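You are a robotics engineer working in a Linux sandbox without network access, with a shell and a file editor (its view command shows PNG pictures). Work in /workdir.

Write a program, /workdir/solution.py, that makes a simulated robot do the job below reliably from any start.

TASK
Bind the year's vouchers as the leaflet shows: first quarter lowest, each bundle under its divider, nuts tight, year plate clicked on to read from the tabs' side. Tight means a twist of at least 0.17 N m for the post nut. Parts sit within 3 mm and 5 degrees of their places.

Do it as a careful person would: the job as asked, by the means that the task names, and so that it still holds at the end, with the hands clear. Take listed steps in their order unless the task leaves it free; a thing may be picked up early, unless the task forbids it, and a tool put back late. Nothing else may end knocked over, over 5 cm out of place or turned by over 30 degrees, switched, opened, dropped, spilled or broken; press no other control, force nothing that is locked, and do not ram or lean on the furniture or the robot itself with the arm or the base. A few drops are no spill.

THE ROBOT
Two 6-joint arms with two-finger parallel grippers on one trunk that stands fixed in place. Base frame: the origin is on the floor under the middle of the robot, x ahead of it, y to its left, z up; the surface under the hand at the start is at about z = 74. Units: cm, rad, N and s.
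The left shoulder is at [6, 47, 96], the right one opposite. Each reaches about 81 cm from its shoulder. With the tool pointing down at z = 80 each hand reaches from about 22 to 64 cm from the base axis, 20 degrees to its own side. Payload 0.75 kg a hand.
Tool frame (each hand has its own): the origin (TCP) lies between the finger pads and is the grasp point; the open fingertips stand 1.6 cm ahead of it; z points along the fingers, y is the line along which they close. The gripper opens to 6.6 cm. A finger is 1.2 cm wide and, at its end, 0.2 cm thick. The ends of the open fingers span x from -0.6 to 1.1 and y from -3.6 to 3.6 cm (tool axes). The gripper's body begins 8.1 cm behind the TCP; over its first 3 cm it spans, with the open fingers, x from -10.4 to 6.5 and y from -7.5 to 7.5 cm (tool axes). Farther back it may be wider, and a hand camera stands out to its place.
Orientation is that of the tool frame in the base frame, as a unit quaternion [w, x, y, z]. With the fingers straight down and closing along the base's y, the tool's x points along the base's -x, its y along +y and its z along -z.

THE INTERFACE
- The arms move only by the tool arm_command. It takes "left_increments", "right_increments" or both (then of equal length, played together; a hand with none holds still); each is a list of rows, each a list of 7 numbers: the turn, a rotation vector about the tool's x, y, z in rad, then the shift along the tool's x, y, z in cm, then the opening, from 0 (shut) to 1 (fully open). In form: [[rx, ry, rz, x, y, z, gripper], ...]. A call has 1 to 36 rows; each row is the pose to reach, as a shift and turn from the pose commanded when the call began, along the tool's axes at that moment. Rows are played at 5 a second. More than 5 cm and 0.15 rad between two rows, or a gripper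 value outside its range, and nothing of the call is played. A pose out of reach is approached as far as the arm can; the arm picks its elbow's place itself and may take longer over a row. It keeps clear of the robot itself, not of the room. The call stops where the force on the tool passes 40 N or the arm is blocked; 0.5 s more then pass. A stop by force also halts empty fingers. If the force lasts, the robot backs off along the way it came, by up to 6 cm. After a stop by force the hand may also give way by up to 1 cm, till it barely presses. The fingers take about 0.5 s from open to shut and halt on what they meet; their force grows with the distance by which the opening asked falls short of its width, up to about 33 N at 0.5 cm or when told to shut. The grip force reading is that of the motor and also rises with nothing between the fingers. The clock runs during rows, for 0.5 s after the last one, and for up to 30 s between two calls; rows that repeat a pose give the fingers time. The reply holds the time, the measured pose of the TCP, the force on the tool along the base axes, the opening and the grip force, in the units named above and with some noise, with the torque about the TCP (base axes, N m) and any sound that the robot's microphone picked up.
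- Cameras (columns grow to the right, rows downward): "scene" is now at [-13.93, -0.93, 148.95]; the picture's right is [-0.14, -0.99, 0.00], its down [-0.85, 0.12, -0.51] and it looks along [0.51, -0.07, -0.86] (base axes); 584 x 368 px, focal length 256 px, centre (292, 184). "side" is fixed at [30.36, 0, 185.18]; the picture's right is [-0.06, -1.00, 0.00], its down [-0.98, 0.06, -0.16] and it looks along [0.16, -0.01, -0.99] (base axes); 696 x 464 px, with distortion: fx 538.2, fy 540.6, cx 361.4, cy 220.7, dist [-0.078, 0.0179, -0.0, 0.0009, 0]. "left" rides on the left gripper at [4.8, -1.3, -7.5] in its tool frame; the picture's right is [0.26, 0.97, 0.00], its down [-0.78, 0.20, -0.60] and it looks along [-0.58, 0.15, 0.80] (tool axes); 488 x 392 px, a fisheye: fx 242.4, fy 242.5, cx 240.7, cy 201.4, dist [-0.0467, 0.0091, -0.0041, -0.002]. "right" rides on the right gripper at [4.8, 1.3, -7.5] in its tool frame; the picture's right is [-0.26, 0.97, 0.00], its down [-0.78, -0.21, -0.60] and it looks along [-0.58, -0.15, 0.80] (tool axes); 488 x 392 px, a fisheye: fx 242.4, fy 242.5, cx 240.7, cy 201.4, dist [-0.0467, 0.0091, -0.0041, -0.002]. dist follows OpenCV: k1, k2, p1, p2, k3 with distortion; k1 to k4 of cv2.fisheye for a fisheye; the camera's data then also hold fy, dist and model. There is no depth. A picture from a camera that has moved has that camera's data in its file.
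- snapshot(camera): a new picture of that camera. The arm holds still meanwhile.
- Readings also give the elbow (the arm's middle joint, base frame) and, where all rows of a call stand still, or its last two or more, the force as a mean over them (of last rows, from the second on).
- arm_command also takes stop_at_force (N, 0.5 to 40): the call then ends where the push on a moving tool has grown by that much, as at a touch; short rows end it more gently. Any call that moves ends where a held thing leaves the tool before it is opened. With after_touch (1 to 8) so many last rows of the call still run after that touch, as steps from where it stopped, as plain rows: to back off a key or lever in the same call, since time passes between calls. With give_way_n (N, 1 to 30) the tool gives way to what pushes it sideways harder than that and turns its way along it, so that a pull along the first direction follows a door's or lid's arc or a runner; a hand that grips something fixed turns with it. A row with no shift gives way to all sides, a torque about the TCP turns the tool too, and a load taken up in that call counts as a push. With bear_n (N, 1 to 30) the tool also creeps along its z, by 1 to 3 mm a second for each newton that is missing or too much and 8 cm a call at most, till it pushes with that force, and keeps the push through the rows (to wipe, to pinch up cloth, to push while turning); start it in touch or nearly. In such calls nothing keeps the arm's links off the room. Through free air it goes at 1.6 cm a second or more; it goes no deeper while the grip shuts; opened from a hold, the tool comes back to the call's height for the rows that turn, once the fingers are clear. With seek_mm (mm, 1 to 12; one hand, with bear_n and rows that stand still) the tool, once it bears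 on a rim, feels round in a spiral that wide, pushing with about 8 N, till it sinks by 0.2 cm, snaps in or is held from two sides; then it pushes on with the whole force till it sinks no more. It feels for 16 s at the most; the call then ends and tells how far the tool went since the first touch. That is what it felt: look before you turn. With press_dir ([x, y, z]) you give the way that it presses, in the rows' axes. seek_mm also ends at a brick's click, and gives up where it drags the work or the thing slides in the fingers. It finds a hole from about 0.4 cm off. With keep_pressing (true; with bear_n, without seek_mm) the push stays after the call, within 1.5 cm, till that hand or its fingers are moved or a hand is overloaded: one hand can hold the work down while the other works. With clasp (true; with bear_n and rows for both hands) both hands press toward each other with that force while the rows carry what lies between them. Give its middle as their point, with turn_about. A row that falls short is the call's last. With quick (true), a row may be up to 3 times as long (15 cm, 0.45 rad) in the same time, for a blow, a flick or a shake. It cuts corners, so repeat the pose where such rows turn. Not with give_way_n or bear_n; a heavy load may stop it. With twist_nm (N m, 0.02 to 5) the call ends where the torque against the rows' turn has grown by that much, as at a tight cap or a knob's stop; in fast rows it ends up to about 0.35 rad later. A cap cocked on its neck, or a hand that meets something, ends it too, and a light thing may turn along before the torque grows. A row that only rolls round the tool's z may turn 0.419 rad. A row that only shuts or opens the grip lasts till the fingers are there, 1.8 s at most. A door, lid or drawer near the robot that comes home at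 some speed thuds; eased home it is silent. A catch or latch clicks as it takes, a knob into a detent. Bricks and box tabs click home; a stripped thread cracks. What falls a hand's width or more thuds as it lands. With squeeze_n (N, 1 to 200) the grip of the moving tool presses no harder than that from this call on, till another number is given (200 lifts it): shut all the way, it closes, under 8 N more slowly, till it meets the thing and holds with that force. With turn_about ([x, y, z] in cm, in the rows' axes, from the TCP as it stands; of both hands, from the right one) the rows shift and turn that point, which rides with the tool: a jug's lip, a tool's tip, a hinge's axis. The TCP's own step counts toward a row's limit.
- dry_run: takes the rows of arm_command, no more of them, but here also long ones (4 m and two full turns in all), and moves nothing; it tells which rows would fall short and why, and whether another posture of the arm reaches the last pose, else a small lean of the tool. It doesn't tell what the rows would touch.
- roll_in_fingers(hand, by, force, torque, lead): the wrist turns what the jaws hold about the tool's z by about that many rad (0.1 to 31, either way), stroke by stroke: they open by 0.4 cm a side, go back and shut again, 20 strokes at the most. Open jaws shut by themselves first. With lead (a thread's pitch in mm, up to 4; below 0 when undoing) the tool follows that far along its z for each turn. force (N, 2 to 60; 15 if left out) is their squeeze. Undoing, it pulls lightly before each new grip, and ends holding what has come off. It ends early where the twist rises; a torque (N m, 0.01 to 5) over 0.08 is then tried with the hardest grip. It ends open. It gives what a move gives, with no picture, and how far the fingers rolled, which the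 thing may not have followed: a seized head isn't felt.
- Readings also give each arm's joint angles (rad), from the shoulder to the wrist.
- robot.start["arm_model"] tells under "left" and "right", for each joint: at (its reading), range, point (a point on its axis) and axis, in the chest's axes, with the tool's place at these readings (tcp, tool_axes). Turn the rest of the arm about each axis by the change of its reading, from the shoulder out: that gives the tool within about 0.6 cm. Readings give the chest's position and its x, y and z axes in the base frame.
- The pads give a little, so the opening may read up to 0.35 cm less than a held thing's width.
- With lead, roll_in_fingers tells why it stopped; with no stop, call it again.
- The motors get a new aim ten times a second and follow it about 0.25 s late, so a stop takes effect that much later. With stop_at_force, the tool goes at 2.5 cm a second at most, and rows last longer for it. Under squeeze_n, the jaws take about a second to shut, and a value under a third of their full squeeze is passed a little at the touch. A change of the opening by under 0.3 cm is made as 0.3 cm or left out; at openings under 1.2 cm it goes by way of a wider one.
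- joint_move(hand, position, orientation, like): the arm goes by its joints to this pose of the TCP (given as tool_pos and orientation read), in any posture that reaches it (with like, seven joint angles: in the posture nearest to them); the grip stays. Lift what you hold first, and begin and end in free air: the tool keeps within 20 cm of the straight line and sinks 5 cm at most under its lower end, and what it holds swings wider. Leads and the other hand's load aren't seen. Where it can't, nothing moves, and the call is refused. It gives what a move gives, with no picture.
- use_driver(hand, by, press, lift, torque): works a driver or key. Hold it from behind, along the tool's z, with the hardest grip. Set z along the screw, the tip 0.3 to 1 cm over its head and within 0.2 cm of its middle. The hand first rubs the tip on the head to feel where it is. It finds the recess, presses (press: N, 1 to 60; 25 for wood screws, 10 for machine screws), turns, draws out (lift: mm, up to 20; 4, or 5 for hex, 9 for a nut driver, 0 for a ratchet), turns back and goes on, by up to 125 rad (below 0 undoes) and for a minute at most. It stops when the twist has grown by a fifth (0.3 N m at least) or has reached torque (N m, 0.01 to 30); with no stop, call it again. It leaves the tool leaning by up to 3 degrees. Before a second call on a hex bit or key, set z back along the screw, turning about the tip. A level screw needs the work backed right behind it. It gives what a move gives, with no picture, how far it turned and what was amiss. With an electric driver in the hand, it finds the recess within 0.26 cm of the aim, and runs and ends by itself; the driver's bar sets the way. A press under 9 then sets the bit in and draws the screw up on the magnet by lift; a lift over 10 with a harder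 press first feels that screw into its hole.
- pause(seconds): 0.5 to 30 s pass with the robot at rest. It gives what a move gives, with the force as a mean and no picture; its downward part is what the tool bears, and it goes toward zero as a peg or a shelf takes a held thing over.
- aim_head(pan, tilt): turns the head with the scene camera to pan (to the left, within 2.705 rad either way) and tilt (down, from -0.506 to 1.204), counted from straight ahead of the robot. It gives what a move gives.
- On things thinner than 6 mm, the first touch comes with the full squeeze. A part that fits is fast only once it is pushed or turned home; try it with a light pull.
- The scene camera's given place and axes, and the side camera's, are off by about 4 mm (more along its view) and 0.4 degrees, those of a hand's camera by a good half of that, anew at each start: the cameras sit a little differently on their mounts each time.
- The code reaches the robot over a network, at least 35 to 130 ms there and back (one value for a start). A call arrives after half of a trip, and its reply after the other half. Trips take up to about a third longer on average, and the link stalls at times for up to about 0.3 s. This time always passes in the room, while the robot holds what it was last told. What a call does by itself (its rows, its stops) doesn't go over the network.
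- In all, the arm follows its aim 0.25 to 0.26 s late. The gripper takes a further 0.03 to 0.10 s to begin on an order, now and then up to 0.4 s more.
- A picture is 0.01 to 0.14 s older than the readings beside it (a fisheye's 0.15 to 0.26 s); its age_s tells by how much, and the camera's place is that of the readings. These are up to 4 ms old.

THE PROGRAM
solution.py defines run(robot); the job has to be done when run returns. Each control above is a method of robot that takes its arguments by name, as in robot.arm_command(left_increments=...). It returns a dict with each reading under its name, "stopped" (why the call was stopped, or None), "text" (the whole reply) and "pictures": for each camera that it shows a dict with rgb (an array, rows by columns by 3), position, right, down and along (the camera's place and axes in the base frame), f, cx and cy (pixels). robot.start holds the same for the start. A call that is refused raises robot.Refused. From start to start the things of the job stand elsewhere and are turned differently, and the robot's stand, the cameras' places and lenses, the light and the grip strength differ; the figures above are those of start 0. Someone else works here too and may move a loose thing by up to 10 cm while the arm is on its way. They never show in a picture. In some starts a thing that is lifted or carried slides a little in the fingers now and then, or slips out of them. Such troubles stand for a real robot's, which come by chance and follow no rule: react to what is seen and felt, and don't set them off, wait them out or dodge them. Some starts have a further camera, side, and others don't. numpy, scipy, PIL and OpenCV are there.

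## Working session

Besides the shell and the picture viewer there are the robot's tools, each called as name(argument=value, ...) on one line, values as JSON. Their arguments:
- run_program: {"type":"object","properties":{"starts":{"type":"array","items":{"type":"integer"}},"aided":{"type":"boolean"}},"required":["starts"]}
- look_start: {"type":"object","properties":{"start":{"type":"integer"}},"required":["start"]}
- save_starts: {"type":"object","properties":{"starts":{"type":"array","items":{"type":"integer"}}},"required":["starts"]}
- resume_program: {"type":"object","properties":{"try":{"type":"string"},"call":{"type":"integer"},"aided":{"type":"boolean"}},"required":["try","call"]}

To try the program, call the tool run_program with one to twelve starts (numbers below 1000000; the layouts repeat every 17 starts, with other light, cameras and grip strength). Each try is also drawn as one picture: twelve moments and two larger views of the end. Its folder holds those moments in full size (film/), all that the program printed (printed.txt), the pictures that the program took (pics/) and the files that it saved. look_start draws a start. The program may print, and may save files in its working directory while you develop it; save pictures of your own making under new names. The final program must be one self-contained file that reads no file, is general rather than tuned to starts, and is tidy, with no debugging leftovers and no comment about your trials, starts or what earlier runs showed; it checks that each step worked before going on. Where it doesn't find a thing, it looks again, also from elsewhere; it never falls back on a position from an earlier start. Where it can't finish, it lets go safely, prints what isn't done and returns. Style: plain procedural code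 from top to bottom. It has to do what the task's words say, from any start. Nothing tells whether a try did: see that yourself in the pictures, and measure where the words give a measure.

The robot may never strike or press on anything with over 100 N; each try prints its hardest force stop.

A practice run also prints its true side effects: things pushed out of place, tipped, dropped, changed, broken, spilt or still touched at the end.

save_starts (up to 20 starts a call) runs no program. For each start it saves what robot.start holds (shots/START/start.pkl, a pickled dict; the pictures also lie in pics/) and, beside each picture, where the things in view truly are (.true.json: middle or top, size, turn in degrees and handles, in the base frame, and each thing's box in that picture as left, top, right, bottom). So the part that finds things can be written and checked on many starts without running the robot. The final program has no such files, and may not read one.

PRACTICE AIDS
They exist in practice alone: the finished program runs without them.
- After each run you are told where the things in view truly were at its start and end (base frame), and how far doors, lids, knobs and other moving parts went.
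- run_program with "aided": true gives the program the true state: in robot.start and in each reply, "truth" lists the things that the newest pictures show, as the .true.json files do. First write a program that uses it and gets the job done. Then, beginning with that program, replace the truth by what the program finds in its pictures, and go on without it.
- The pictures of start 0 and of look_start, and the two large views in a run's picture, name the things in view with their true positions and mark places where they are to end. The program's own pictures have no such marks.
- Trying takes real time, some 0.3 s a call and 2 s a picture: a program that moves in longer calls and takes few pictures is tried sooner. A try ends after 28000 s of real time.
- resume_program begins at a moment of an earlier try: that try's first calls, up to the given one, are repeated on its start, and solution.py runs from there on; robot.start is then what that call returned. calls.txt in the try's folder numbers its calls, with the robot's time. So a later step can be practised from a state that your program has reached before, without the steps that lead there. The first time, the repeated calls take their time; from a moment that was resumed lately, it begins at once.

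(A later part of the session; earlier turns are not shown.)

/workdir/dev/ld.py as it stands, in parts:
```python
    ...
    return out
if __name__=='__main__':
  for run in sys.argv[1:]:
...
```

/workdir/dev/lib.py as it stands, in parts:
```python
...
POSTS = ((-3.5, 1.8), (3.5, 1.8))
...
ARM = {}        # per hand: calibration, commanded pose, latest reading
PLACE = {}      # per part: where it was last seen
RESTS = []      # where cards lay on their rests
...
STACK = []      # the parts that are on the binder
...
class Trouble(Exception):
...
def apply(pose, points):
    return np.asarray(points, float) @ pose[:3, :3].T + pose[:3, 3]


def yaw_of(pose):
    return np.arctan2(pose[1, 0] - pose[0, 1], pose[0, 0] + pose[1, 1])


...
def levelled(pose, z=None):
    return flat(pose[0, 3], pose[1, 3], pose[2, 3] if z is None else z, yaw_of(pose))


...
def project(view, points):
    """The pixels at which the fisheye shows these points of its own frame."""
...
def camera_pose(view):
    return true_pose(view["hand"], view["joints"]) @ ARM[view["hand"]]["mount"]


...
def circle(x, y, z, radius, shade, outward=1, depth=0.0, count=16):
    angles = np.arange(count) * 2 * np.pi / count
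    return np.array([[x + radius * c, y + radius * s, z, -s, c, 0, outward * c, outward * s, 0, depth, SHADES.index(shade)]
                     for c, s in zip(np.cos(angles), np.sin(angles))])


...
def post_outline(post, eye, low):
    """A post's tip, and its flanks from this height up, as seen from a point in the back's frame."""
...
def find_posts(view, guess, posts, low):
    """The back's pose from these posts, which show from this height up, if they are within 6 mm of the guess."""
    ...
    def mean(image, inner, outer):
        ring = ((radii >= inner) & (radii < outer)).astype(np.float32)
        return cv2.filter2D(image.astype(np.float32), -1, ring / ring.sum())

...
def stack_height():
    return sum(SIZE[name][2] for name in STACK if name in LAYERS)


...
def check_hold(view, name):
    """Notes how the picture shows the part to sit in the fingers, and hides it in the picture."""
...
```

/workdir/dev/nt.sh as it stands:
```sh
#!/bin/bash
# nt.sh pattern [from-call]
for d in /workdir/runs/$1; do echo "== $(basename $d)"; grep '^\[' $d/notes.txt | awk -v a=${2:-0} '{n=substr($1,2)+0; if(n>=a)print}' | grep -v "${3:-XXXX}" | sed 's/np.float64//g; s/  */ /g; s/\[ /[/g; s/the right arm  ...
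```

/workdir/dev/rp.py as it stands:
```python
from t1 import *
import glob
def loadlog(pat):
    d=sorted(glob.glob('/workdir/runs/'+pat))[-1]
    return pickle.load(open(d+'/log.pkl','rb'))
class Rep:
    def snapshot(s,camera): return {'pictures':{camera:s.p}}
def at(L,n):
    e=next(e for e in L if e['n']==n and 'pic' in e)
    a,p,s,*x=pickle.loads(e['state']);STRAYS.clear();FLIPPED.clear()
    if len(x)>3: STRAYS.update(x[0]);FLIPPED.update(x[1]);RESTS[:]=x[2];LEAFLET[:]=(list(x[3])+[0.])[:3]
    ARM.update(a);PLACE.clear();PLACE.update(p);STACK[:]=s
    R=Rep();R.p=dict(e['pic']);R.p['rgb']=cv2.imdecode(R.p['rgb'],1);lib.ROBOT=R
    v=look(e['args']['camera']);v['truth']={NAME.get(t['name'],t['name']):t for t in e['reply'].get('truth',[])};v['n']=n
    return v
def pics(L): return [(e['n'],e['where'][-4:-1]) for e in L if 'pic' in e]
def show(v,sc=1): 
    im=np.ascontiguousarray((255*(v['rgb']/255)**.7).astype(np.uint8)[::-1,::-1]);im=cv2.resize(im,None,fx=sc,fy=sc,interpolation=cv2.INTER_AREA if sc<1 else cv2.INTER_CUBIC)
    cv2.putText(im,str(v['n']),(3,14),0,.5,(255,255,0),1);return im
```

run_program(starts=[19,25,27,28,29,33], aided=true)

```text
start 19: the program ran to its end; ended at 1917 s after 926 calls; force stops 0; side effects: none; picture: runs/032_start19/film.png
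truly, at the start (base frame, cm): binder back middle [43.3, 7.8, 78.1], turned 46.0 degrees; red voucher bundle middle [40.1, -32.7, 74.5], turned -159.0 degrees; first quarter divider middle [42.5, 36.2, 75.3], turned 178.0 degrees; yellow voucher bundle middle [44.1, -8.9, 74.7], turned -24.0 degrees; second quarter divider middle [65.0, 24.5, 75.3], turned 179.0 degrees; green voucher bundle middle [60.8, -3.3, 74.5], turned 17.0 degrees; third quarter divider middle [42.2, 26.0, 75.3], turned 178.0 degrees; blue voucher bundle middle [63.4, 8.1, 74.6], turned 169.0 degrees; fourth quarter divider middle [42.8, 46.4, 75.3], turned 178.0 degrees; binder cover middle [65.2, 34.0, 75.6], turned 179.0 degrees; clamp bar middle [65.3, 41.2, 75.4], turned 179.0 degrees; post nut middle [68.3, -21.7, 74.6], turned -167.0 degrees; post nut middle [45.3, -20.8, 74.6], turned 55.0 degrees; year plate middle [60.8, -35.7, 74.4], turned -126.0 degrees; long card rest middle [42.5, 35.6, 74.6], turned -92.0 degrees
truly, at the end (base frame, cm): binder back middle [28.1, -1.2, 78.1], turned 87.0 degrees; red voucher bundle middle [28.2, -1.3, 75.0], turned 87.0 degrees; first quarter divider middle [28.7, -1.3, 75.7], turned 87.0 degrees; yellow voucher bundle middle [28.2, -1.2, 76.5], turned 88.0 degrees; second quarter divider middle [28.8, -1.2, 77.2], turned 87.0 degrees; green voucher bundle middle [28.1, -1.3, 77.8], turned 87.0 degrees; third quarter divider middle [28.7, -1.2, 78.4], turned 88.0 degrees; blue voucher bundle middle [28.2, -1.2, 79.2], turned 88.0 degrees; fourth quarter divider middle [28.7, -1.3, 79.9], turned 87.0 degrees; binder cover middle [28.1, -1.2, 80.5], turned 87.0 degrees; clamp bar middle [26.4, -1.1, 80.6], turned 87.0 degrees; post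 nut middle [26.5, 2.3, 81.5], turned 51.0 degrees; post nut middle [26.2, -4.7, 81.6], turned -42.0 degrees; year plate middle [29.4, -1.3, 80.9], turned 87.0 degrees; long card rest middle [42.5, 35.6, 74.6], turned -92.0 degrees; short card rest middle [65.2, 31.0, 74.6], turned -91.0 degrees
All layers and both nuts are on, and the plate has snapped on.
The first nut took 0.20 N m.
The second nut took 0.23 N m.

start 25: the program ran to its end; ended at 2036 s after 996 calls; force stops 0; side effects: none; picture: runs/032_start25/film.png
truly, at the start (base frame, cm): binder back middle [33.0, 8.8, 78.1], turned 22.0 degrees; red voucher bundle middle [37.8, -35.3, 74.5], turned 57.0 degrees; first quarter divider middle [40.5, 35.0, 75.3], turned -166.0 degrees; yellow voucher bundle middle [60.3, 4.0, 74.7], turned 33.0 degrees; second quarter divider middle [64.6, 19.4, 75.3], turned 172.0 degrees; green voucher bundle middle [57.2, -16.0, 74.5], turned 12.0 degrees; third quarter divider middle [42.9, 25.1, 75.3], turned -166.0 degrees; blue voucher bundle middle [39.5, -1.4, 74.6], turned -180.0 degrees; fourth quarter divider middle [38.1, 44.9, 75.3], turned -166.0 degrees; binder cover middle [65.9, 28.8, 75.6], turned 172.0 degrees; clamp bar middle [66.8, 35.9, 75.4], turned 172.0 degrees; post nut middle [38.1, -10.4, 74.6], turned -142.0 degrees; post nut middle [49.9, -26.6, 74.6], turned 106.0 degrees; year plate middle [53.9, -38.0, 74.4], turned 113.0 degrees; long card rest middle [40.6, 34.5, 74.6], turned -76.0 degrees; short card rest middle [65.5, 25.8, 74.6], turned -98.0 degrees
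truly, at the end (base frame, cm): binder back middle [25.4, -1.6, 78.1], turned 80.0 degrees; red voucher bundle middle [25.5, -1.6, 75.0], turned 80.0 degrees; first quarter divider middle [25.9, -1.6, 75.7], turned 80.0 degrees; yellow voucher bundle middle [25.4, -1.5, 76.5], turned 80.0 degrees; second quarter divider middle [25.9, -1.8, 77.3], turned 80.0 degrees; green voucher bundle middle [25.4, -1.7, 77.8], turned 79.0 degrees; third quarter divider middle [26.0, -1.6, 78.4], turned 81.0 degrees; blue voucher bundle middle [25.5, -1.5, 79.2], turned 81.0 degrees; fourth quarter divider middle [26.0, -1.8, 79.9], turned 80.0 degrees; binder cover middle [25.4, -1.5, 80.5], turned 79.0 degrees; clamp bar middle [23.6, -1.3, 80.7], turned 80.0 degrees; post nut middle [23.0, -4.7, 81.6], turned 103.0 degrees; post nut middle [24.2, 2.2, 81.5], turned -36.0 degrees; year plate middle [26.7, -1.8, 80.9], turned 79.0 degrees; long card rest middle [40.6, 34.5, 74.6], turned -76.0 degrees
All layers and both nuts are on, and the plate has snapped on.
The first nut took 0.21 N m.
The second nut took 0.21 N m.

start 27: the program ran to its end; ended at 2831 s after 1497 calls; force stops 0; side effects: none; picture: runs/032_start27/film.png
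truly, at the start (base frame, cm): binder back middle [41.8, 14.1, 78.1], turned -15.0 degrees; red voucher bundle middle [28.5, -15.8, 74.5], turned 30.0 degrees; first quarter divider middle [37.8, 37.2, 75.3], turned 172.0 degrees; yellow voucher bundle middle [56.3, 27.8, 74.7], turned -177.0 degrees; second quarter divider middle [71.2, 40.0, 75.3], turned -148.0 degrees; green voucher bundle middle [60.5, -3.2, 74.5], turned -153.0 degrees; third quarter divider middle [36.4, 27.1, 75.3], turned 172.0 degrees; blue voucher bundle middle [58.5, 12.2, 74.6], turned 49.0 degrees; fourth quarter divider middle [39.3, 47.3, 75.3], turned 172.0 degrees; binder cover middle [66.1, 48.0, 75.6], turned -148.0 degrees; clamp bar middle [62.3, 54.1, 75.4], turned -148.0 degrees; post nut middle [43.0, -5.9, 74.6], turned -67.0 degrees; post nut middle [50.3, -20.1, 74.6], turned -20.0 degrees; year plate middle [44.6, -0.3, 74.4], turned -25.0 degrees; long card rest middle [37.8, 36.7, 74.6], turned -98.0 degrees; short card rest middle [67.7, 45.4, 74.6], turned -58.0 degrees
truly, at the end (base frame, cm): binder back middle [27.4, 2.5, 78.1], turned 85.0 degrees; red voucher bundle middle [27.5, 2.5, 75.0], turned 85.0 degrees; first quarter divider middle [28.0, 2.4, 75.7], turned 85.0 degrees; yellow voucher bundle middle [27.4, 2.5, 76.5], turned 85.0 degrees; second quarter divider middle [27.9, 2.5, 77.2], turned 86.0 degrees; green voucher bundle middle [27.3, 2.4, 77.8], turned 85.0 degrees; third quarter divider middle [27.9, 2.4, 78.4], turned 85.0 degrees; blue voucher bundle middle [27.4, 2.5, 79.2], turned 85.0 degrees; fourth quarter divider middle [27.9, 2.4, 79.9], turned 85.0 degrees; binder cover middle [27.4, 2.5, 80.5], turned 85.0 degrees; clamp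 bar middle [25.6, 2.6, 80.7], turned -95.0 degrees; post nut middle [25.3, -0.9, 81.6], turned 150.0 degrees; post nut middle [25.9, 6.1, 81.6], turned -123.0 degrees; year plate middle [28.7, 2.3, 80.9], turned 85.0 degrees; long card rest middle [37.8, 36.7, 74.6], turned -98.0 degrees; short card rest middle [67.7, 45.4, 74.6], turned -58.0 degrees
All layers and both nuts are on, and the plate has snapped on.
The first nut took 0.22 N m.
The second nut took 0.20 N m.

start 28: the program ran to its end; ended at 1994 s after 954 calls; force stops 0; side effects: none; picture: runs/032_start28/film.png
truly, at the start (base frame, cm): binder back middle [37.6, -2.1, 78.1], turned 103.0 degrees; red voucher bundle middle [42.5, -45.1, 74.5], turned 1.0 degrees; first quarter divider middle [40.5, 25.2, 75.3], turned -177.0 degrees; yellow voucher bundle middle [66.5, -25.0, 74.7], turned 169.0 degrees; second quarter divider middle [68.6, 17.5, 75.3], turned 175.0 degrees; green voucher bundle middle [56.7, -1.7, 74.5], turned 172.0 degrees; third quarter divider middle [40.9, 15.0, 75.3], turned -177.0 degrees; blue voucher bundle middle [38.5, -16.9, 74.6], turned -6.0 degrees; fourth quarter divider middle [40.0, 35.4, 75.3], turned -177.0 degrees; binder cover middle [69.4, 26.9, 75.6], turned 175.0 degrees; clamp bar middle [70.0, 34.1, 75.4], turned 175.0 degrees; post nut middle [65.1, -39.2, 74.6], turned 97.0 degrees; post nut middle [39.7, -32.0, 74.6], turned 34.0 degrees; year plate middle [55.5, -13.6, 74.4], turned 120.0 degrees; long card rest middle [40.5, 24.7, 74.6], turned -87.0 degrees
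truly, at the end (base frame, cm): binder back middle [29.5, 0.1, 78.1], turned 86.0 degrees; red voucher bundle middle [29.5, 0.1, 75.0], turned 86.0 degrees; first quarter divider middle [30.0, 0.1, 75.7], turned 86.0 degrees; yellow voucher bundle middle [29.5, 0.0, 76.5], turned 86.0 degrees; second quarter divider middle [30.1, -0.1, 77.2], turned 86.0 degrees; green voucher bundle middle [29.5, 0.1, 77.8], turned 86.0 degrees; third quarter divider middle [30.1, 0.1, 78.4], turned 87.0 degrees; blue voucher bundle middle [29.6, 0.0, 79.2], turned 86.0 degrees; fourth quarter divider middle [30.1, -0.1, 79.9], turned 86.0 degrees; binder cover middle [29.6, 0.0, 80.5], turned 86.0 degrees; clamp bar middle [27.7, 0.1, 80.6], turned 86.0 degrees; post nut middle [27.9, 3.7, 81.5], turned -30.0 degrees; post nut middle [27.5, -3.3, 81.6], turned -88.0 degrees; year plate middle [30.8, -0.1, 80.9], turned 86.0 degrees; long card rest middle [40.5, 24.7, 74.6], turned -87.0 degrees
All layers and both nuts are on, and the plate has snapped on.
The first nut took 0.20 N m.
The second nut took 0.21 N m.

start 29: the program ran to its end; ended at 2333 s after 1043 calls; force stops 0; side effects: none; picture: runs/032_start29/film.png
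truly, at the start (base frame, cm): binder back middle [44.1, 18.7, 78.1], turned 8.0 degrees; red voucher bundle middle [32.1, -12.9, 74.5], turned 86.0 degrees; first quarter divider middle [42.8, 41.6, 75.3], turned 174.0 degrees; yellow voucher bundle middle [46.6, 1.2, 74.7], turned 15.0 degrees; second quarter divider middle [64.2, 36.9, 75.3], turned -179.0 degrees; green voucher bundle middle [65.3, 7.6, 74.5], turned -131.0 degrees; third quarter divider middle [41.7, 31.5, 75.3], turned 174.0 degrees; blue voucher bundle middle [44.7, -12.2, 74.6], turned 9.0 degrees; fourth quarter divider middle [44.0, 51.7, 75.3], turned 174.0 degrees; binder cover middle [64.0, 46.4, 75.6], turned -179.0 degrees; clamp bar middle [63.8, 53.6, 75.4], turned -179.0 degrees; post nut middle [67.5, -27.8, 74.6], turned 51.0 degrees; post nut middle [51.1, -27.0, 74.6], turned -47.0 degrees; year plate middle [64.0, -11.5, 74.4], turned -138.0 degrees; long card rest middle [42.8, 41.1, 74.6], turned -96.0 degrees; short card rest middle [64.0, 43.4, 74.6], turned -89.0 degrees
truly, at the end (base frame, cm): binder back middle [28.6, 4.6, 78.1], turned 90.0 degrees; red voucher bundle middle [28.6, 4.5, 75.0], turned 90.0 degrees; first quarter divider middle [29.1, 4.5, 75.7], turned 90.0 degrees; yellow voucher bundle middle [28.6, 4.6, 76.5], turned 90.0 degrees; second quarter divider middle [29.1, 4.6, 77.3], turned 90.0 degrees; green voucher bundle middle [28.6, 4.7, 77.9], turned 90.0 degrees; third quarter divider middle [29.2, 4.7, 78.5], turned 90.0 degrees; blue voucher bundle middle [28.6, 4.5, 79.2], turned 90.0 degrees; fourth quarter divider middle [29.1, 4.7, 80.0], turned 90.0 degrees; binder cover middle [28.6, 4.5, 80.5], turned 90.0 degrees; clamp bar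 middle [26.9, 4.5, 80.7], turned 90.0 degrees; post nut middle [26.8, 1.1, 81.6], turned -48.0 degrees; post nut middle [55.7, -27.3, 75.3], turned -7.0 degrees; year plate middle [64.0, -11.5, 74.4], turned -138.0 degrees; long card rest middle [42.8, 41.1, 74.6], turned -96.0 degrees; short card rest middle [64.0, 43.4, 74.6], turned -89.0 degrees
Stopped: the second nut can't be taken. Not done: second nut, plate.

start 33: the program ran to its end; ended at 1624 s after 804 calls; force stops 0; side effects: none; picture: runs/032_start33/film.png
truly, at the start (base frame, cm): binder back middle [40.4, -8.9, 78.1], turned 163.0 degrees; red voucher bundle middle [35.3, -43.3, 74.5], turned -86.0 degrees; first quarter divider middle [39.8, 22.4, 75.3], turned 171.0 degrees; yellow voucher bundle middle [49.6, -22.9, 74.7], turned -144.0 degrees; second quarter divider middle [67.4, 18.9, 75.3], turned -176.0 degrees; green voucher bundle middle [65.7, -17.8, 74.5], turned -49.0 degrees; third quarter divider middle [38.2, 12.3, 75.3], turned 171.0 degrees; blue voucher bundle middle [58.3, -2.3, 74.6], turned -178.0 degrees; fourth quarter divider middle [41.5, 32.5, 75.3], turned 171.0 degrees; binder cover middle [66.7, 28.3, 75.6], turned -176.0 degrees; clamp bar middle [66.1, 35.5, 75.4], turned -176.0 degrees; post nut middle [50.1, -45.9, 74.6], turned 61.0 degrees; post nut middle [28.1, -13.7, 74.6], turned 127.0 degrees; year plate middle [54.3, -34.5, 74.4], turned -98.0 degrees; long card rest middle [39.8, 21.8, 74.6], turned -99.0 degrees
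truly, at the end (base frame, cm): binder back middle [27.1, -1.5, 78.1], turned 81.0 degrees; red voucher bundle middle [27.0, -1.6, 75.0], turned 81.0 degrees; first quarter divider middle [27.6, -1.7, 75.7], turned 81.0 degrees; yellow voucher bundle middle [27.0, -1.5, 76.5], turned 81.0 degrees; second quarter divider middle [27.7, -1.6, 77.2], turned 81.0 degrees; green voucher bundle middle [27.1, -1.5, 77.8], turned 81.0 degrees; third quarter divider middle [27.6, -1.6, 78.4], turned 81.0 degrees; blue voucher bundle middle [27.1, -1.4, 79.2], turned 81.0 degrees; fourth quarter divider middle [27.7, -1.6, 79.9], turned 81.0 degrees; binder cover middle [27.2, -1.5, 80.5], turned 81.0 degrees; clamp bar middle [25.3, -1.2, 80.6], turned 81.0 degrees; post nut middle [24.8, -4.7, 81.6], turned -24.0 degrees; post nut middle [25.9, 2.2, 81.5], turned -94.0 degrees; year plate middle [28.5, -1.7, 80.9], turned 81.0 degrees; long card rest middle [39.7, 22.0, 74.6], turned -99.0 degrees
All layers and both nuts are on, and the plate has snapped on.
The first nut took 0.26 N m.
The second nut took 0.25 N m.
```

```bash
cd /workdir/dev; grep -h "END t" ../runs/032*/notes.txt; ./nt.sh '032*' 0 'hover\|pegs\| in \|grip \|fast\|slow\|seated\|DONE\|CHECK\|down \[\|take .* True\|torque grew\|press \|plate \[\|seek\|put_down' | cut -c1-130
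```

```text
[926] END t=3338 cpu=38
[996] END t=3219 cpu=42
[1497] END t=4651 cpu=52
[954] END t=3574 cpu=36
[1043] END t=4271 cpu=1345
[804] END t=3389 cpu=32
== 032_start19
[51] locate red divider [42.61 37.67 73.02 179.04 0. ] ([42.5, 36.2, 75.3], 178.0, 0)
[101] RECOVER the red divider can't be taken
[112] locate red divider [41.8 35.8 75.34 178.56 0. ] ([42.5, 36.2, 75.3], 178.0, 0)
[152] home 0.173 [-3.2 5.2 6. ]
[153] home 0.172 [-2.3 6.1 8.2]
[154] home 0.172 [-2.5 2.8 7.3]
[169] home 0.201 [-2.2 6.2 6. ]
[170] home 0.201 [-1.3 5.8 6.2]
[171] home 0.201 [-2.6 5.6 5.7]
[305] FORCED green divider True
[314] home 0.183 [-0.2 -0.6 5.8]
[315] home 0.183 [-0.4 0.3 6.2]
[316] home 0.183 [0.7 0.5 6.1]
[320] RECOVER the green divider is not seen on the stack
[337] home 0.111 [-1.2 -1.4 5.9]
[503] locate bar [64.86 41.44 75.71 -0.2 0. ] ([65.3, 41.2, 75.4], 179.0, 0)
[689] twist 0.2
[871] twist 0.225
[926] END t=3338 cpu=38
== 032_start25
[56] locate back [27.47 1.78 74.44 70.72 0. ] ([27.5, 1.5, 78.1], 70.0, 0)
[140] FORCED red divider True
[151] home 0.049 [-0.5 0.2 4.7]
[364] locate blue divider [42.78 19.08 75.06 132.25 8.97] ([43.5, 18.9, 74.9], 131.0, 9)
[509] locate bar [66.37 36.64 75.69 -6.96 0. ] ([66.8, 35.9, 75.4], 172.0, 0)
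[544] RECOVER the bar is not seen on the stack
[558] home 0.154 [-0.2 -0.5 8.5]
[559] home 0.139 [-0.8 -0.9 6.2]
[694] twist 0.215
[710] take TROUBLE the fingers missed the second nut
[710] RECOVER the fingers missed the second nut
[720] locate second nut [53.21 -35.92 75.3 -0. 0. ] None
[725] take right second nut lean 0.00 off 0.0 False 6.53 [54.22 -37.52 75.3 -0. 0. ]
[730] take right second nut lean 0.00 off 0.0 False 6.53 [53.42 -35.61 75.3 0. 0. ]
[733] take right second nut lean 0.00 off 0.0 False 6.53 [50.26 -26.27 75.3 -0. 0. ]
[872] twist 0.215
[945] take left plate lean 0.00 off -0.0 False 6.6 [54.01 -36.69 74.9 113.36 0. ]
[996] END t=3219 cpu=42
== 032_start27
[59] locate yellow divider [71.04 40.96 75.5 -146.55 0. ] ([71.2, 40.0, 75.3], -148.0, 0)
[319] drag left blue bundle [-2.65 3.64] [55.83 16.38 75.35 51.57 0. ]
[404] RECOVER the cover is not seen on the stack
[419] home 0.032 [0.4 1.4 7.3]
[423] FORCED cover True
[432] home 0.044 [0.4 0.4 6.1]
[441] take left bar lean 0.00 off 0.4 False 6.6 [61.45 55.3 75.74 -146.92 0. ]
[484] take right first nut lean 0.00 off 0.0 False 6.57 [43.23 -5.12 75.29 0. 0. ]
[636] twist 0.215
[723] RECOVER the second nut does not go over the posts
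[746] locate second nut [43.88 -9.22 75.3 -0. 0. ] None
[828] RECOVER the second nut does not go over the posts
[849] locate second nut [43.98 -9.19 75.3 -0. 0. ] None
[929] RECOVER the second nut does not go over the posts
[949] locate second nut [43.82 -9.37 75.3 -0. 0. ] None
[1030] RECOVER the second nut does not go over the posts
[1050] locate second nut [43.86 -9.15 75.3 -0. 0. ] None
[1137] RECOVER the second nut does not go over the posts
[1157] locate second nut [43.75 -9.03 75.3 -0. 0. ] None
[1236] RECOVER the second nut does not go over the posts
[1256] locate second nut [43.77 -9.27 75.3 -0. 0. ] None
[1434] twist 0.2
[1443] take left plate lean 0.15 off 0.4 False 6.6 [44.79 0.62 74.89 -23.68 0. ]
[1497] END t=4651 cpu=52
== 032_start28
[127] FORCED red divider True
[140] home 0.163 [-0.2 1.9 5.1]
[141] home 0.163 [-0.4 2.1 7.6]
[142] home 0.163 [-0.3 1.1 7.5]
[158] home 0.181 [-0.2 1.5 4.3]
[159] home 0.181 [1.2 -1.9 8.3]
[160] home 0.181 [0.3 -1.2 8.8]
[264] take TROUBLE the fingers missed the green bundle
[264] RECOVER the fingers missed the green bundle
[277] locate green bundle [56.09 0.16 74.92 165.87 0. ] ([56.1, 0.1, 74.5], 166.0, 0)
[291] take TROUBLE the fingers missed the green bundle
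[291] RECOVER the fingers missed the green bundle
[305] locate green bundle [55.85 2.33 75. 163.4 0. ] ([55.9, 2.1, 74.5], 163.0, 0)
[706] twist 0.2
[907] twist 0.21
[954] END t=3574 cpu=36
== 032_start29
[95] FORCED red bundle True
[106] home 0.018 [-1.2 -2.2 4.5]
[229] drag left green bundle [-7.94 10.92] [56.9 17.82 75.05 -147.94 0. ]
[373] home 0.066 [0.2 0. 11.2]
[418] locate bar [63.44 53.83 74.56 1.18 0. ] ([63.8, 53.6, 75.4], -179.0, 0)
[418] drag left bar [-0.93 2.85] [63.44 53.83 74.56 1.18 0. ]
[425] locate bar [63.45 53.84 74.58 1.25 0. ] ([63.8, 53.6, 75.4], -179.0, 0)
[425] drag left bar [-0.93 2.85] [63.45 53.84 74.58 1.25 0. ]
[432] locate bar [63.45 53.84 74.59 1.22 0. ] ([63.8, 53.6, 75.4], -179.0, 0)
[432] drag left bar [-0.93 2.85] [63.45 53.84 74.59 1.22 0. ]
[439] locate bar [63.45 53.85 74.62 1.24 0. ] ([63.8, 53.6, 75.4], -179.0, 0)
[439] drag left bar [-0.93 2.85] [63.45 53.85 74.62 1.24 0. ]
[446] locate bar [63.45 53.81 74.63 1.12 0. ] ([63.8, 53.6, 75.4], -179.0, 0)
[446] drag left bar [-0.93 2.85] [63.45 53.81 74.63 1.12 0. ]
[453] locate bar [63.48 53.85 74.64 1.26 0. ] ([63.8, 53.6, 75.4], -179.0, 0)
[453] drag left bar [-0.93 2.85] [63.48 53.85 74.64 1.26 0. ]
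[460] locate bar [63.44 53.82 74.66 1.24 0. ] ([63.8, 53.6, 75.4], -179.0, 0)
[460] drag left bar [-0.93 2.85] [63.44 53.82 74.66 1.24 0. ]
[467] locate bar [63.46 53.82 74.68 1.11 0. ] ([63.8, 53.6, 75.4], -179.0, 0)
[467] drag left bar [-0.93 2.85] [63.46 53.82 74.68 1.11 0. ]
[477] locate bar [63.43 53.83 74.76 1.09 0. ] ([63.8, 53.6, 75.4], -179.0, 0)
[477] drag left bar [-0.93 2.85] [63.43 53.83 74.76 1.09 0. ]
[484] locate bar [63.4 53.82 74.79 1.07 0. ] ([63.8, 53.6, 75.4], -179.0, 0)
[484] drag left bar [-0.93 2.85] [63.4 53.82 74.79 1.07 0. ]
[494] locate bar [63.42 53.83 74.86 1.33 0. ] ([63.8, 53.6, 75.4], -179.0, 0)
[494] drag left bar [-0.93 2.85] [63.42 53.83 74.86 1.33 0. ]
[504] locate bar [63.39 53.8 74.94 1.32 0. ] ([63.8, 53.6, 75.4], -179.0, 0)
[504] drag left bar [-0.93 2.85] [63.39 53.8 74.94 1.32 0. ]
[514] locate bar [63.48 53.8 75.01 1.29 0. ] ([63.8, 53.6, 75.4], -179.0, 0)
[514] drag left bar [-0.93 2.85] [63.48 53.8 75.01 1.29 0. ]
[524] locate bar [63.38 53.81 75.08 1.06 0. ] ([63.8, 53.6, 75.4], -179.0, 0)
[524] drag left bar [-0.93 2.85] [63.38 53.81 75.08 1.06 0. ]
[534] locate bar [63.49 53.79 75.15 1.25 0. ] ([63.8, 53.6, 75.4], -179.0, 0)
[534] take left bar lean 0.00 off -1.6 False 6.59 [63.49 53.79 75.15 1.25 0. ]
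[544] locate bar [63.43 53.82 75.21 1.38 0. ] ([63.8, 53.6, 75.4], -179.0, 0)
[544] take left bar lean 0.15 off 0.4 False 6.59 [63.43 53.82 75.21 1.38 0. ]
[544] RECOVER the bar can't be taken
[554] locate bar [63.3 53.75 75.74 1.13 0. ] ([63.8, 53.6, 75.4], -179.0, 0)
[559] take left bar lean 0.30 off 0.4 False 6.59 [63.34 53.79 75.79 -178.75 0. ]
[564] take left bar lean 0.45 off -0.4 False 6.59 [63.48 53.76 75.83 1.17 0. ]
[779] twist 0.235
[795] drag right second nut [3. 0.] [50. -27.24 75.3 -0. 0. ]
[810] drag right second nut [3. 0.] [51.43 -26.98 75.29 -0. 0. ]
[823] drag right second nut [3. 0.] [53.62 -26.75 75.29 -0. 0. ]
[836] drag right second nut [3. 0.] [54.82 -26.65 75.3 0. 0. ]
[865] locate second nut [30.09 -3.31 75.3 -0. 0. ] None
[865] drag right second nut [0.93 2.85] [30.09 -3.31 75.3 -0. 0. ]
[865] RECOVER the second nut can't be taken
[878] locate second nut [25.58 -0.15 81.8 0. 0. ] None
[889] locate second nut [25.33 0.21 81.8 0. 0. ] None
[889] take left second nut lean 0.00 off 0.0 False 6.59 [25.33 0.21 81.8 0. 0. ]
[922] locate second nut [30.35 -3.33 75.3 -0. 0. ] None
[922] take left second nut lean 0.00 off 0.0 False 6.59 [30.35 -3.33 75.3 -0. 0. ]
[922] RECOVER the second nut can't be taken
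[941] locate second nut [31.61 6.55 75.3 0. 0. ] None
[941] RECOVER the second nut can't be taken
[954] locate second nut [29.54 -3.15 75.3 0. 0. ] None
[954] RECOVER the second nut can't be taken
[973] locate second nut [31.8 6.46 75.3 0. 0. ] None
[973] RECOVER the second nut can't be taken
[982] locate second nut [25.39 9.22 81.8 0. 0. ] None
[996] locate second nut [25.58 -0.13 81.8 -0. 0. ] None
[996] take left second nut lean 0.00 off 0.0 False 6.59 [25.58 -0.13 81.8 -0. 0. ]
[1010] locate second nut [25.59 -0.13 81.8 -0. 0. ] None
[1010] take left second nut lean 0.00 off 0.0 False 6.59 [25.59 -0.13 81.8 -0. 0. ]
[1021] locate second nut [28.8 -3.09 75.3 0. 0. ] None
[1021] take left second nut lean 0.00 off 0.0 False 6.59 [28.8 -3.09 75.3 0. 0. ]
[1021] RECOVER the second nut can't be taken
[1038] locate second nut [30.52 -3.3 75.3 -0. 0. ] None
[1038] RECOVER the second nut can't be taken
[1038] Traceback (most recent call last):
[1043] END t=4271 cpu=1345
== 032_start33
[219] drag right green bundle [-7.13 -2.32] [59.23 -20.86 75.05 -45.49 0. ]
[291] FORCED green divider True
[300] home 0.2 [0.6 -1.2 4.5]
[301] home 0.201 [1.6 -0.8 7.1]
[302] home 0.2 [1. -2.1 5.7]
[601] twist 0.255
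[749] twist 0.245
[804] END t=3389 cpu=32
```

```bash
cd /workdir/dev && ./nt.sh '032_start29' 560 'hover\|pegs\| in \|grip \|fast\|slow\|seated\|CHECK\|down \[\|torque grew' | head -14 | cut -c1-150; python3 - <<'EOF'
from rp import *
L=loadlog('032_start29')
print([(n,w[-1][:4]) for n,w in pics(L) if 779<n<850])
v=at(L,[n for n,w in pics(L) if n>779][0])
for k,p in PLACE.items():
    if k not in STACK: print(k,p[:3,3])
print([r[:3,3] for r in RESTS])
for n,w in pics(L):
    if 779<n<850: print(n,[(t['centre'],t['tilt']) for t in next(e for e in L if e['n']==n)['reply']['truth'] if 'nut' in t['name'] and t['centre'][0]>35])
EOF
```

```text
== 032_start29
[564] take left bar lean 0.45 off -0.4 False 6.59 [63.48 53.76 75.83 1.17 0. ]
[574] take left bar lean 0.00 off 0.4 True 1.51 [63.35 53.78 75.78 1.28 0. ]
[591] DONE bar ([26.7, 4.5, 80.7], 90.0, 0) ([28.5, 4.6, 78.1], 90.0, 0)
[608] take right first nut lean 0.30 off 0.4 True 2.4 [67.1 -27.84 75.28 0. 0. ]
[618] put_down right first nut [56. -27. 75.3 1.8 0. ]
[634] take right first nut lean 0.00 off 0.0 True 2.4 [55.71 -27.04 75.29 0. 0. ]
[779] twist 0.235
[782] DONE first nut None ([28.6, 4.6, 78.1], 90.0, 0)
[795] drag right second nut [3. 0.] [50. -27.24 75.3 -0. 0. ]
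[810] drag right second nut [3. 0.] [51.43 -26.98 75.29 -0. 0. ]
[823] drag right second nut [3. 0.] [53.62 -26.75 75.29 -0. 0. ]
[836] drag right second nut [3. 0.] [54.82 -26.65 75.3 0. 0. ]
[865] locate second nut [30.09 -3.31 75.3 -0. 0. ] None
[(786, 'conf'), (788, 'conf'), (795, 'conf'), (799, 'conf'), (801, 'conf'), (810, 'conf'), (814, 'conf'), (816, 'conf'), (823, 'conf'), (827, 'conf'), (829, 'conf'), (836, 'conf'), (840, 'conf'), (842, 'conf'), (849, 'conf')]
back [28.12  4.42 74.5 ]
plate [ 63.53 -11.48  74.9 ]
second nut [ 50.73 -27.06  75.3 ]
[array([42.27, 41.19, 75.2 ]), array([63.69, 36.52, 75.2 ]), array([41.13, 30.99, 75.2 ]), array([43.4 , 51.35, 75.2 ]), array([63.47, 46.84, 75.2 ])]
786 [([51.1, -27.0, 74.6], 0)]
788 [([51.1, -27.0, 74.6], 0)]
795 [([50.4, -27.2, 74.6], 0)]
799 [([50.4, -27.2, 74.6], 0)]
801 [([50.4, -27.2, 74.6], 0)]
810 [([51.8, -27.0, 74.6], 0)]
814 [([51.8, -27.0, 74.6], 0)]
816 [([51.8, -27.0, 74.6], 0)]
823 [([54.0, -26.7, 74.6], 0)]
827 [([54.0, -26.7, 74.6], 0)]
829 [([54.0, -26.7, 74.6], 0)]
836 [([55.3, -26.6, 74.6], 0)]
840 [([55.3, -26.6, 74.6], 0)]
842 [([55.3, -26.6, 74.6], 0)]
849 [([55.7, -27.3, 75.3], 90)]
```

```bash
cd /workdir/dev && ./nt.sh '032_start27' 636 'slow\|fast\|grip \|CHECK' | head -48 | cut -c1-150;  ./nt.sh '032_start27' 1256 'slow\|fast\|grip \|CHECK' | head -20 | cut -c1-150
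```

```text
== 032_start27
[636] twist 0.215
[639] DONE first nut None ([27.9, 1.3, 78.1], 89.0, 0)
[654] take right second nut lean 0.00 off 0.0 True 2.34 [50.71 -19.15 75.28 -0. 0. ]
[658] pegs second nut 0 [0.55 0.55 0.78 1. ] [0. -4.21 -5.12 -0.03]
[667] hover 0.012 0.022 0.073
[669] in 0.019 0.012 [-0.3 -0.7 9.7] -0.291
[673] pegs second nut 1 [0.51 0.51 0.72 1. ] [-0. -4.17 -5.16 0.05]
[680] hover 0.026 0.019 0.031
[682] in 0.015 0.004 [-0.1 -0.2 9.8] -0.235
[686] pegs second nut 2 [0.53 0.53 0.56 1. ] [-0. 2.82 -1.3 -0.05]
[693] hover 0.041 0.018 0.025
[695] in 0.01 0.001 [-0.9 -0.5 8.7] -0.216
[699] pegs second nut 3 [0.57 0.57 0.53 1. ] [-0.01 -2.86 -1.76 -0.01]
[705] hover 0.012 0.02 0.083
[707] in 0.015 0.01 [-0.6 0.2 6.6] -0.093
[709] in 0.031 0.01 [0.1 -0.3 9.4] -0.149
[713] pegs second nut 4 [0.57 0.57 0.75 1. ] [0. -0.95 -3.57 -0.02]
[719] hover 0.088 0.022 0.02
[721] in 0.03 0.007 [0.1 1.1 8.1] -0.146
[723] RECOVER the second nut does not go over the posts
[735] put_down right second nut [44. -9. 75.3 14.83 0. ]
[746] locate second nut [43.88 -9.22 75.3 -0. 0. ] None
[758] take right second nut lean 0.00 off 0.0 True 2.34 [43.85 -9.22 75.29 -0. 0. ]
[762] pegs second nut 0 [0.48 0.48 0.75 1. ] [-0. -2.93 1.75 0.04]
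[767] hover 0.031 0.004 0.071
[769] in 0.023 0.012 [-1.4 -3.7 7.8] -0.273
[771] in 0.083 0.006 [-0.9 -1.7 10.1] -0.284
[775] pegs second nut 1 [0.46 0.46 0.67 1. ] [-0.01 -3.56 -4.83 0.07]
[785] hover 0.038 0.015 0.023
[787] in 0.036 0.01 [-1.4 -0.6 7. ] -0.112
[789] in 0.012 0.013 [-1.7 -3.1 8.7] -0.18
[793] pegs second nut 2 [0.54 0.54 0.72 1. ] [0. -4.41 0.07 -0.05]
[799] hover 0.078 0.016 0.012
[801] in 0.043 0.006 [0.4 1.8 7.2] -0.14
[803] in 0.04 0.007 [0. 0.9 10.2] -0.234
[807] pegs second nut 3 [0.42 0.42 0.39 1. ] [0. -6.28 -0.18 -0.1 ]
[812] hover 0.05 0.016 0.061
[814] in 0.063 0.009 [0.2 -0.7 9.6] -0.181
[818] pegs second nut 4 [0.59 0.59 0.69 1. ] [-0. -1.49 -4.3 0.03]
[824] hover 0.034 0.016 0.061
[826] in 0.033 0.017 [-0.6 0.1 8.1] -0.144
[828] RECOVER the second nut does not go over the posts
[838] put_down right second nut [44. -9. 75.3 -5.31 0. ]
[849] locate second nut [43.98 -9.19 75.3 -0. 0. ] None
[860] take right second nut lean 0.00 off 0.0 True 2.37 [44.01 -9.19 75.28 -0. 0. ]
[864] pegs second nut 0 [0.55 0.55 0.75 1. ] [-0. -2.84 0.87 0.08]
[870] hover 0.051 0.016 0.043
== 032_start27
[1256] locate second nut [43.77 -9.27 75.3 -0. 0. ] None
[1267] take right second nut lean 0.00 off 0.0 True 2.37 [43.76 -9.22 75.28 -0. 0. ]
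[1271] pegs second nut 0 [0.53 0.53 0.78 1. ] [-0. -0.5 -0.28 0.06]
[1277] hover 0.024 0.019 0.077
[1279] in 0.032 0.018 [1. 2.3 9.5] -0.262
[1283] pegs second nut 1 [0.49 0.49 0.78 1. ] [-0. -0.27 -0.29 0.02]
[1290] hover 0.035 0.019 0.016
[1292] in 0.054 0.019 [0.7 -1.1 7.4] -0.082
[1294] in 0.067 0.028 [0.1 -0.5 1.5] 0.659
[1373] STOPPED arm_command stopped in row 3 (right hand): the torque grew by the amount asked
[1434] twist 0.2
[1437] DONE second nut None ([27.6, 2.2, 78.1], 84.0, 0)
[1443] take left plate lean 0.15 off 0.4 False 6.6 [44.79 0.62 74.89 -23.68 0. ]
[1457] take left plate lean 0.30 off 0.4 True 1.92 [44.84 0.63 74.89 -23.75 0. ]
[1461] pegs plate 0 [0.9 0.85 1. -0.29 0.06] [-1.27 0.5 2.06 -0. ]
[1467] hover 0.045 0.004 0.082
[1471] seek ['the left tool went since the first touch: [-0.27, 0.7, -0.47]'] [5.2 -11.8 8.4] 0.757 0.362 ([28.7, 2.4, 81.0], 84.0, 1)
[1479] plate [0.42 5.41 3.04 0.55] ([28.7, 2.4, 81.0], 85.0, 0)
[1485] press 8 [] [-0.7 1.3 10.6] ([28.7, 2.4, 81.0], 85.0, 0)
```

```bash
cd /workdir/dev && cat > w1.py <<'EOF'
from rp import *
def crop(v,pts,c,half=45,sc=4,col=(0,255,0)):
    im=(255*(v['rgb']/255)**.7).astype(np.uint8)
    x,y=np.round(c).astype(int);im=np.pad(im,((half,half),(half,half),(0,0)))[y:y+2*half,x:x+2*half]
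    im=cv2.resize(im,None,fx=sc,fy=sc,interpolation=cv2.INTER_CUBIC)
    for p,cl in pts:
        for q in p: cv2.circle(im,tuple(np.round((q-(x,y)+half+.5)*sc-.5).astype(int)),1,cl,-1)
    im=np.ascontiguousarray(im[::-1,::-1]);cv2.putText(im,str(v['n']),(3,14),0,.5,(255,255,0),1);return im
if __name__=='__main__':
  L=loadlog(sys.argv[1]);ims=[]
  for n in sys.argv[3].split(','):
    v=at(L,int(n));cam=camera_pose(v);post=POSTS[int(sys.argv[2])]
    check_hold(v,ARM[v['hand']]['load']) if 0 else None
    b=find_posts(v,levelled(PLACE['back']),np.array([post]),stack_height())
    t=v['truth']['back'];print(n,PLACE['back'][:3,3],np.degrees(yaw_of(PLACE['back'])).round(1),None if b is None else b[:3,3],t['centre'],t['yaw'])
    pts=[]
    for B,cl in((PLACE['back'],(255,0,0)),(b,(0,255,0))):
        if B is None: continue
        p=inv(cam)@B;pts.append((project(v,apply(p,post_outline(post,inv(p)[:3,3],stack_height())[:,:3])),cl))
    ims.append(crop(v,pts,pts[0][0].mean(0)))
  sv('a',ims,4)
EOF
python3 w1.py 032_start27 1 658,686,699,713,807,864,1271,1283
```

```text
658 [28.05  1.74 74.45] 90.6 [28.57  1.32 74.44] [27.9, 1.3, 78.1] 89.0
686 [28.57  1.33 74.45] 90.6 [28.7   1.61 74.45] [27.9, 1.3, 78.1] 89.0
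699 [28.05  1.74 74.45] 90.6 [28.23  1.45 74.45] [27.9, 1.3, 78.1] 89.0
713 [28.23  1.45 74.45] 90.6 [28.59  1.36 74.44] [27.9, 1.3, 78.1] 89.0
807 [28.16  2.16 74.45] 91.3 [28.19  1.53 74.44] [27.9, 1.3, 78.1] 89.0
864 [28.09  2.17 74.45] 91.2 [28.    1.89 74.45] [27.9, 1.3, 78.1] 89.0
1271 [27.94  1.94 74.45] 90.1 [27.97  1.89 74.45] [27.9, 1.3, 78.1] 89.0
1283 [27.94  1.94 74.45] 90.1 [27.97  1.92 74.45] [27.9, 1.3, 78.1] 89.0
```

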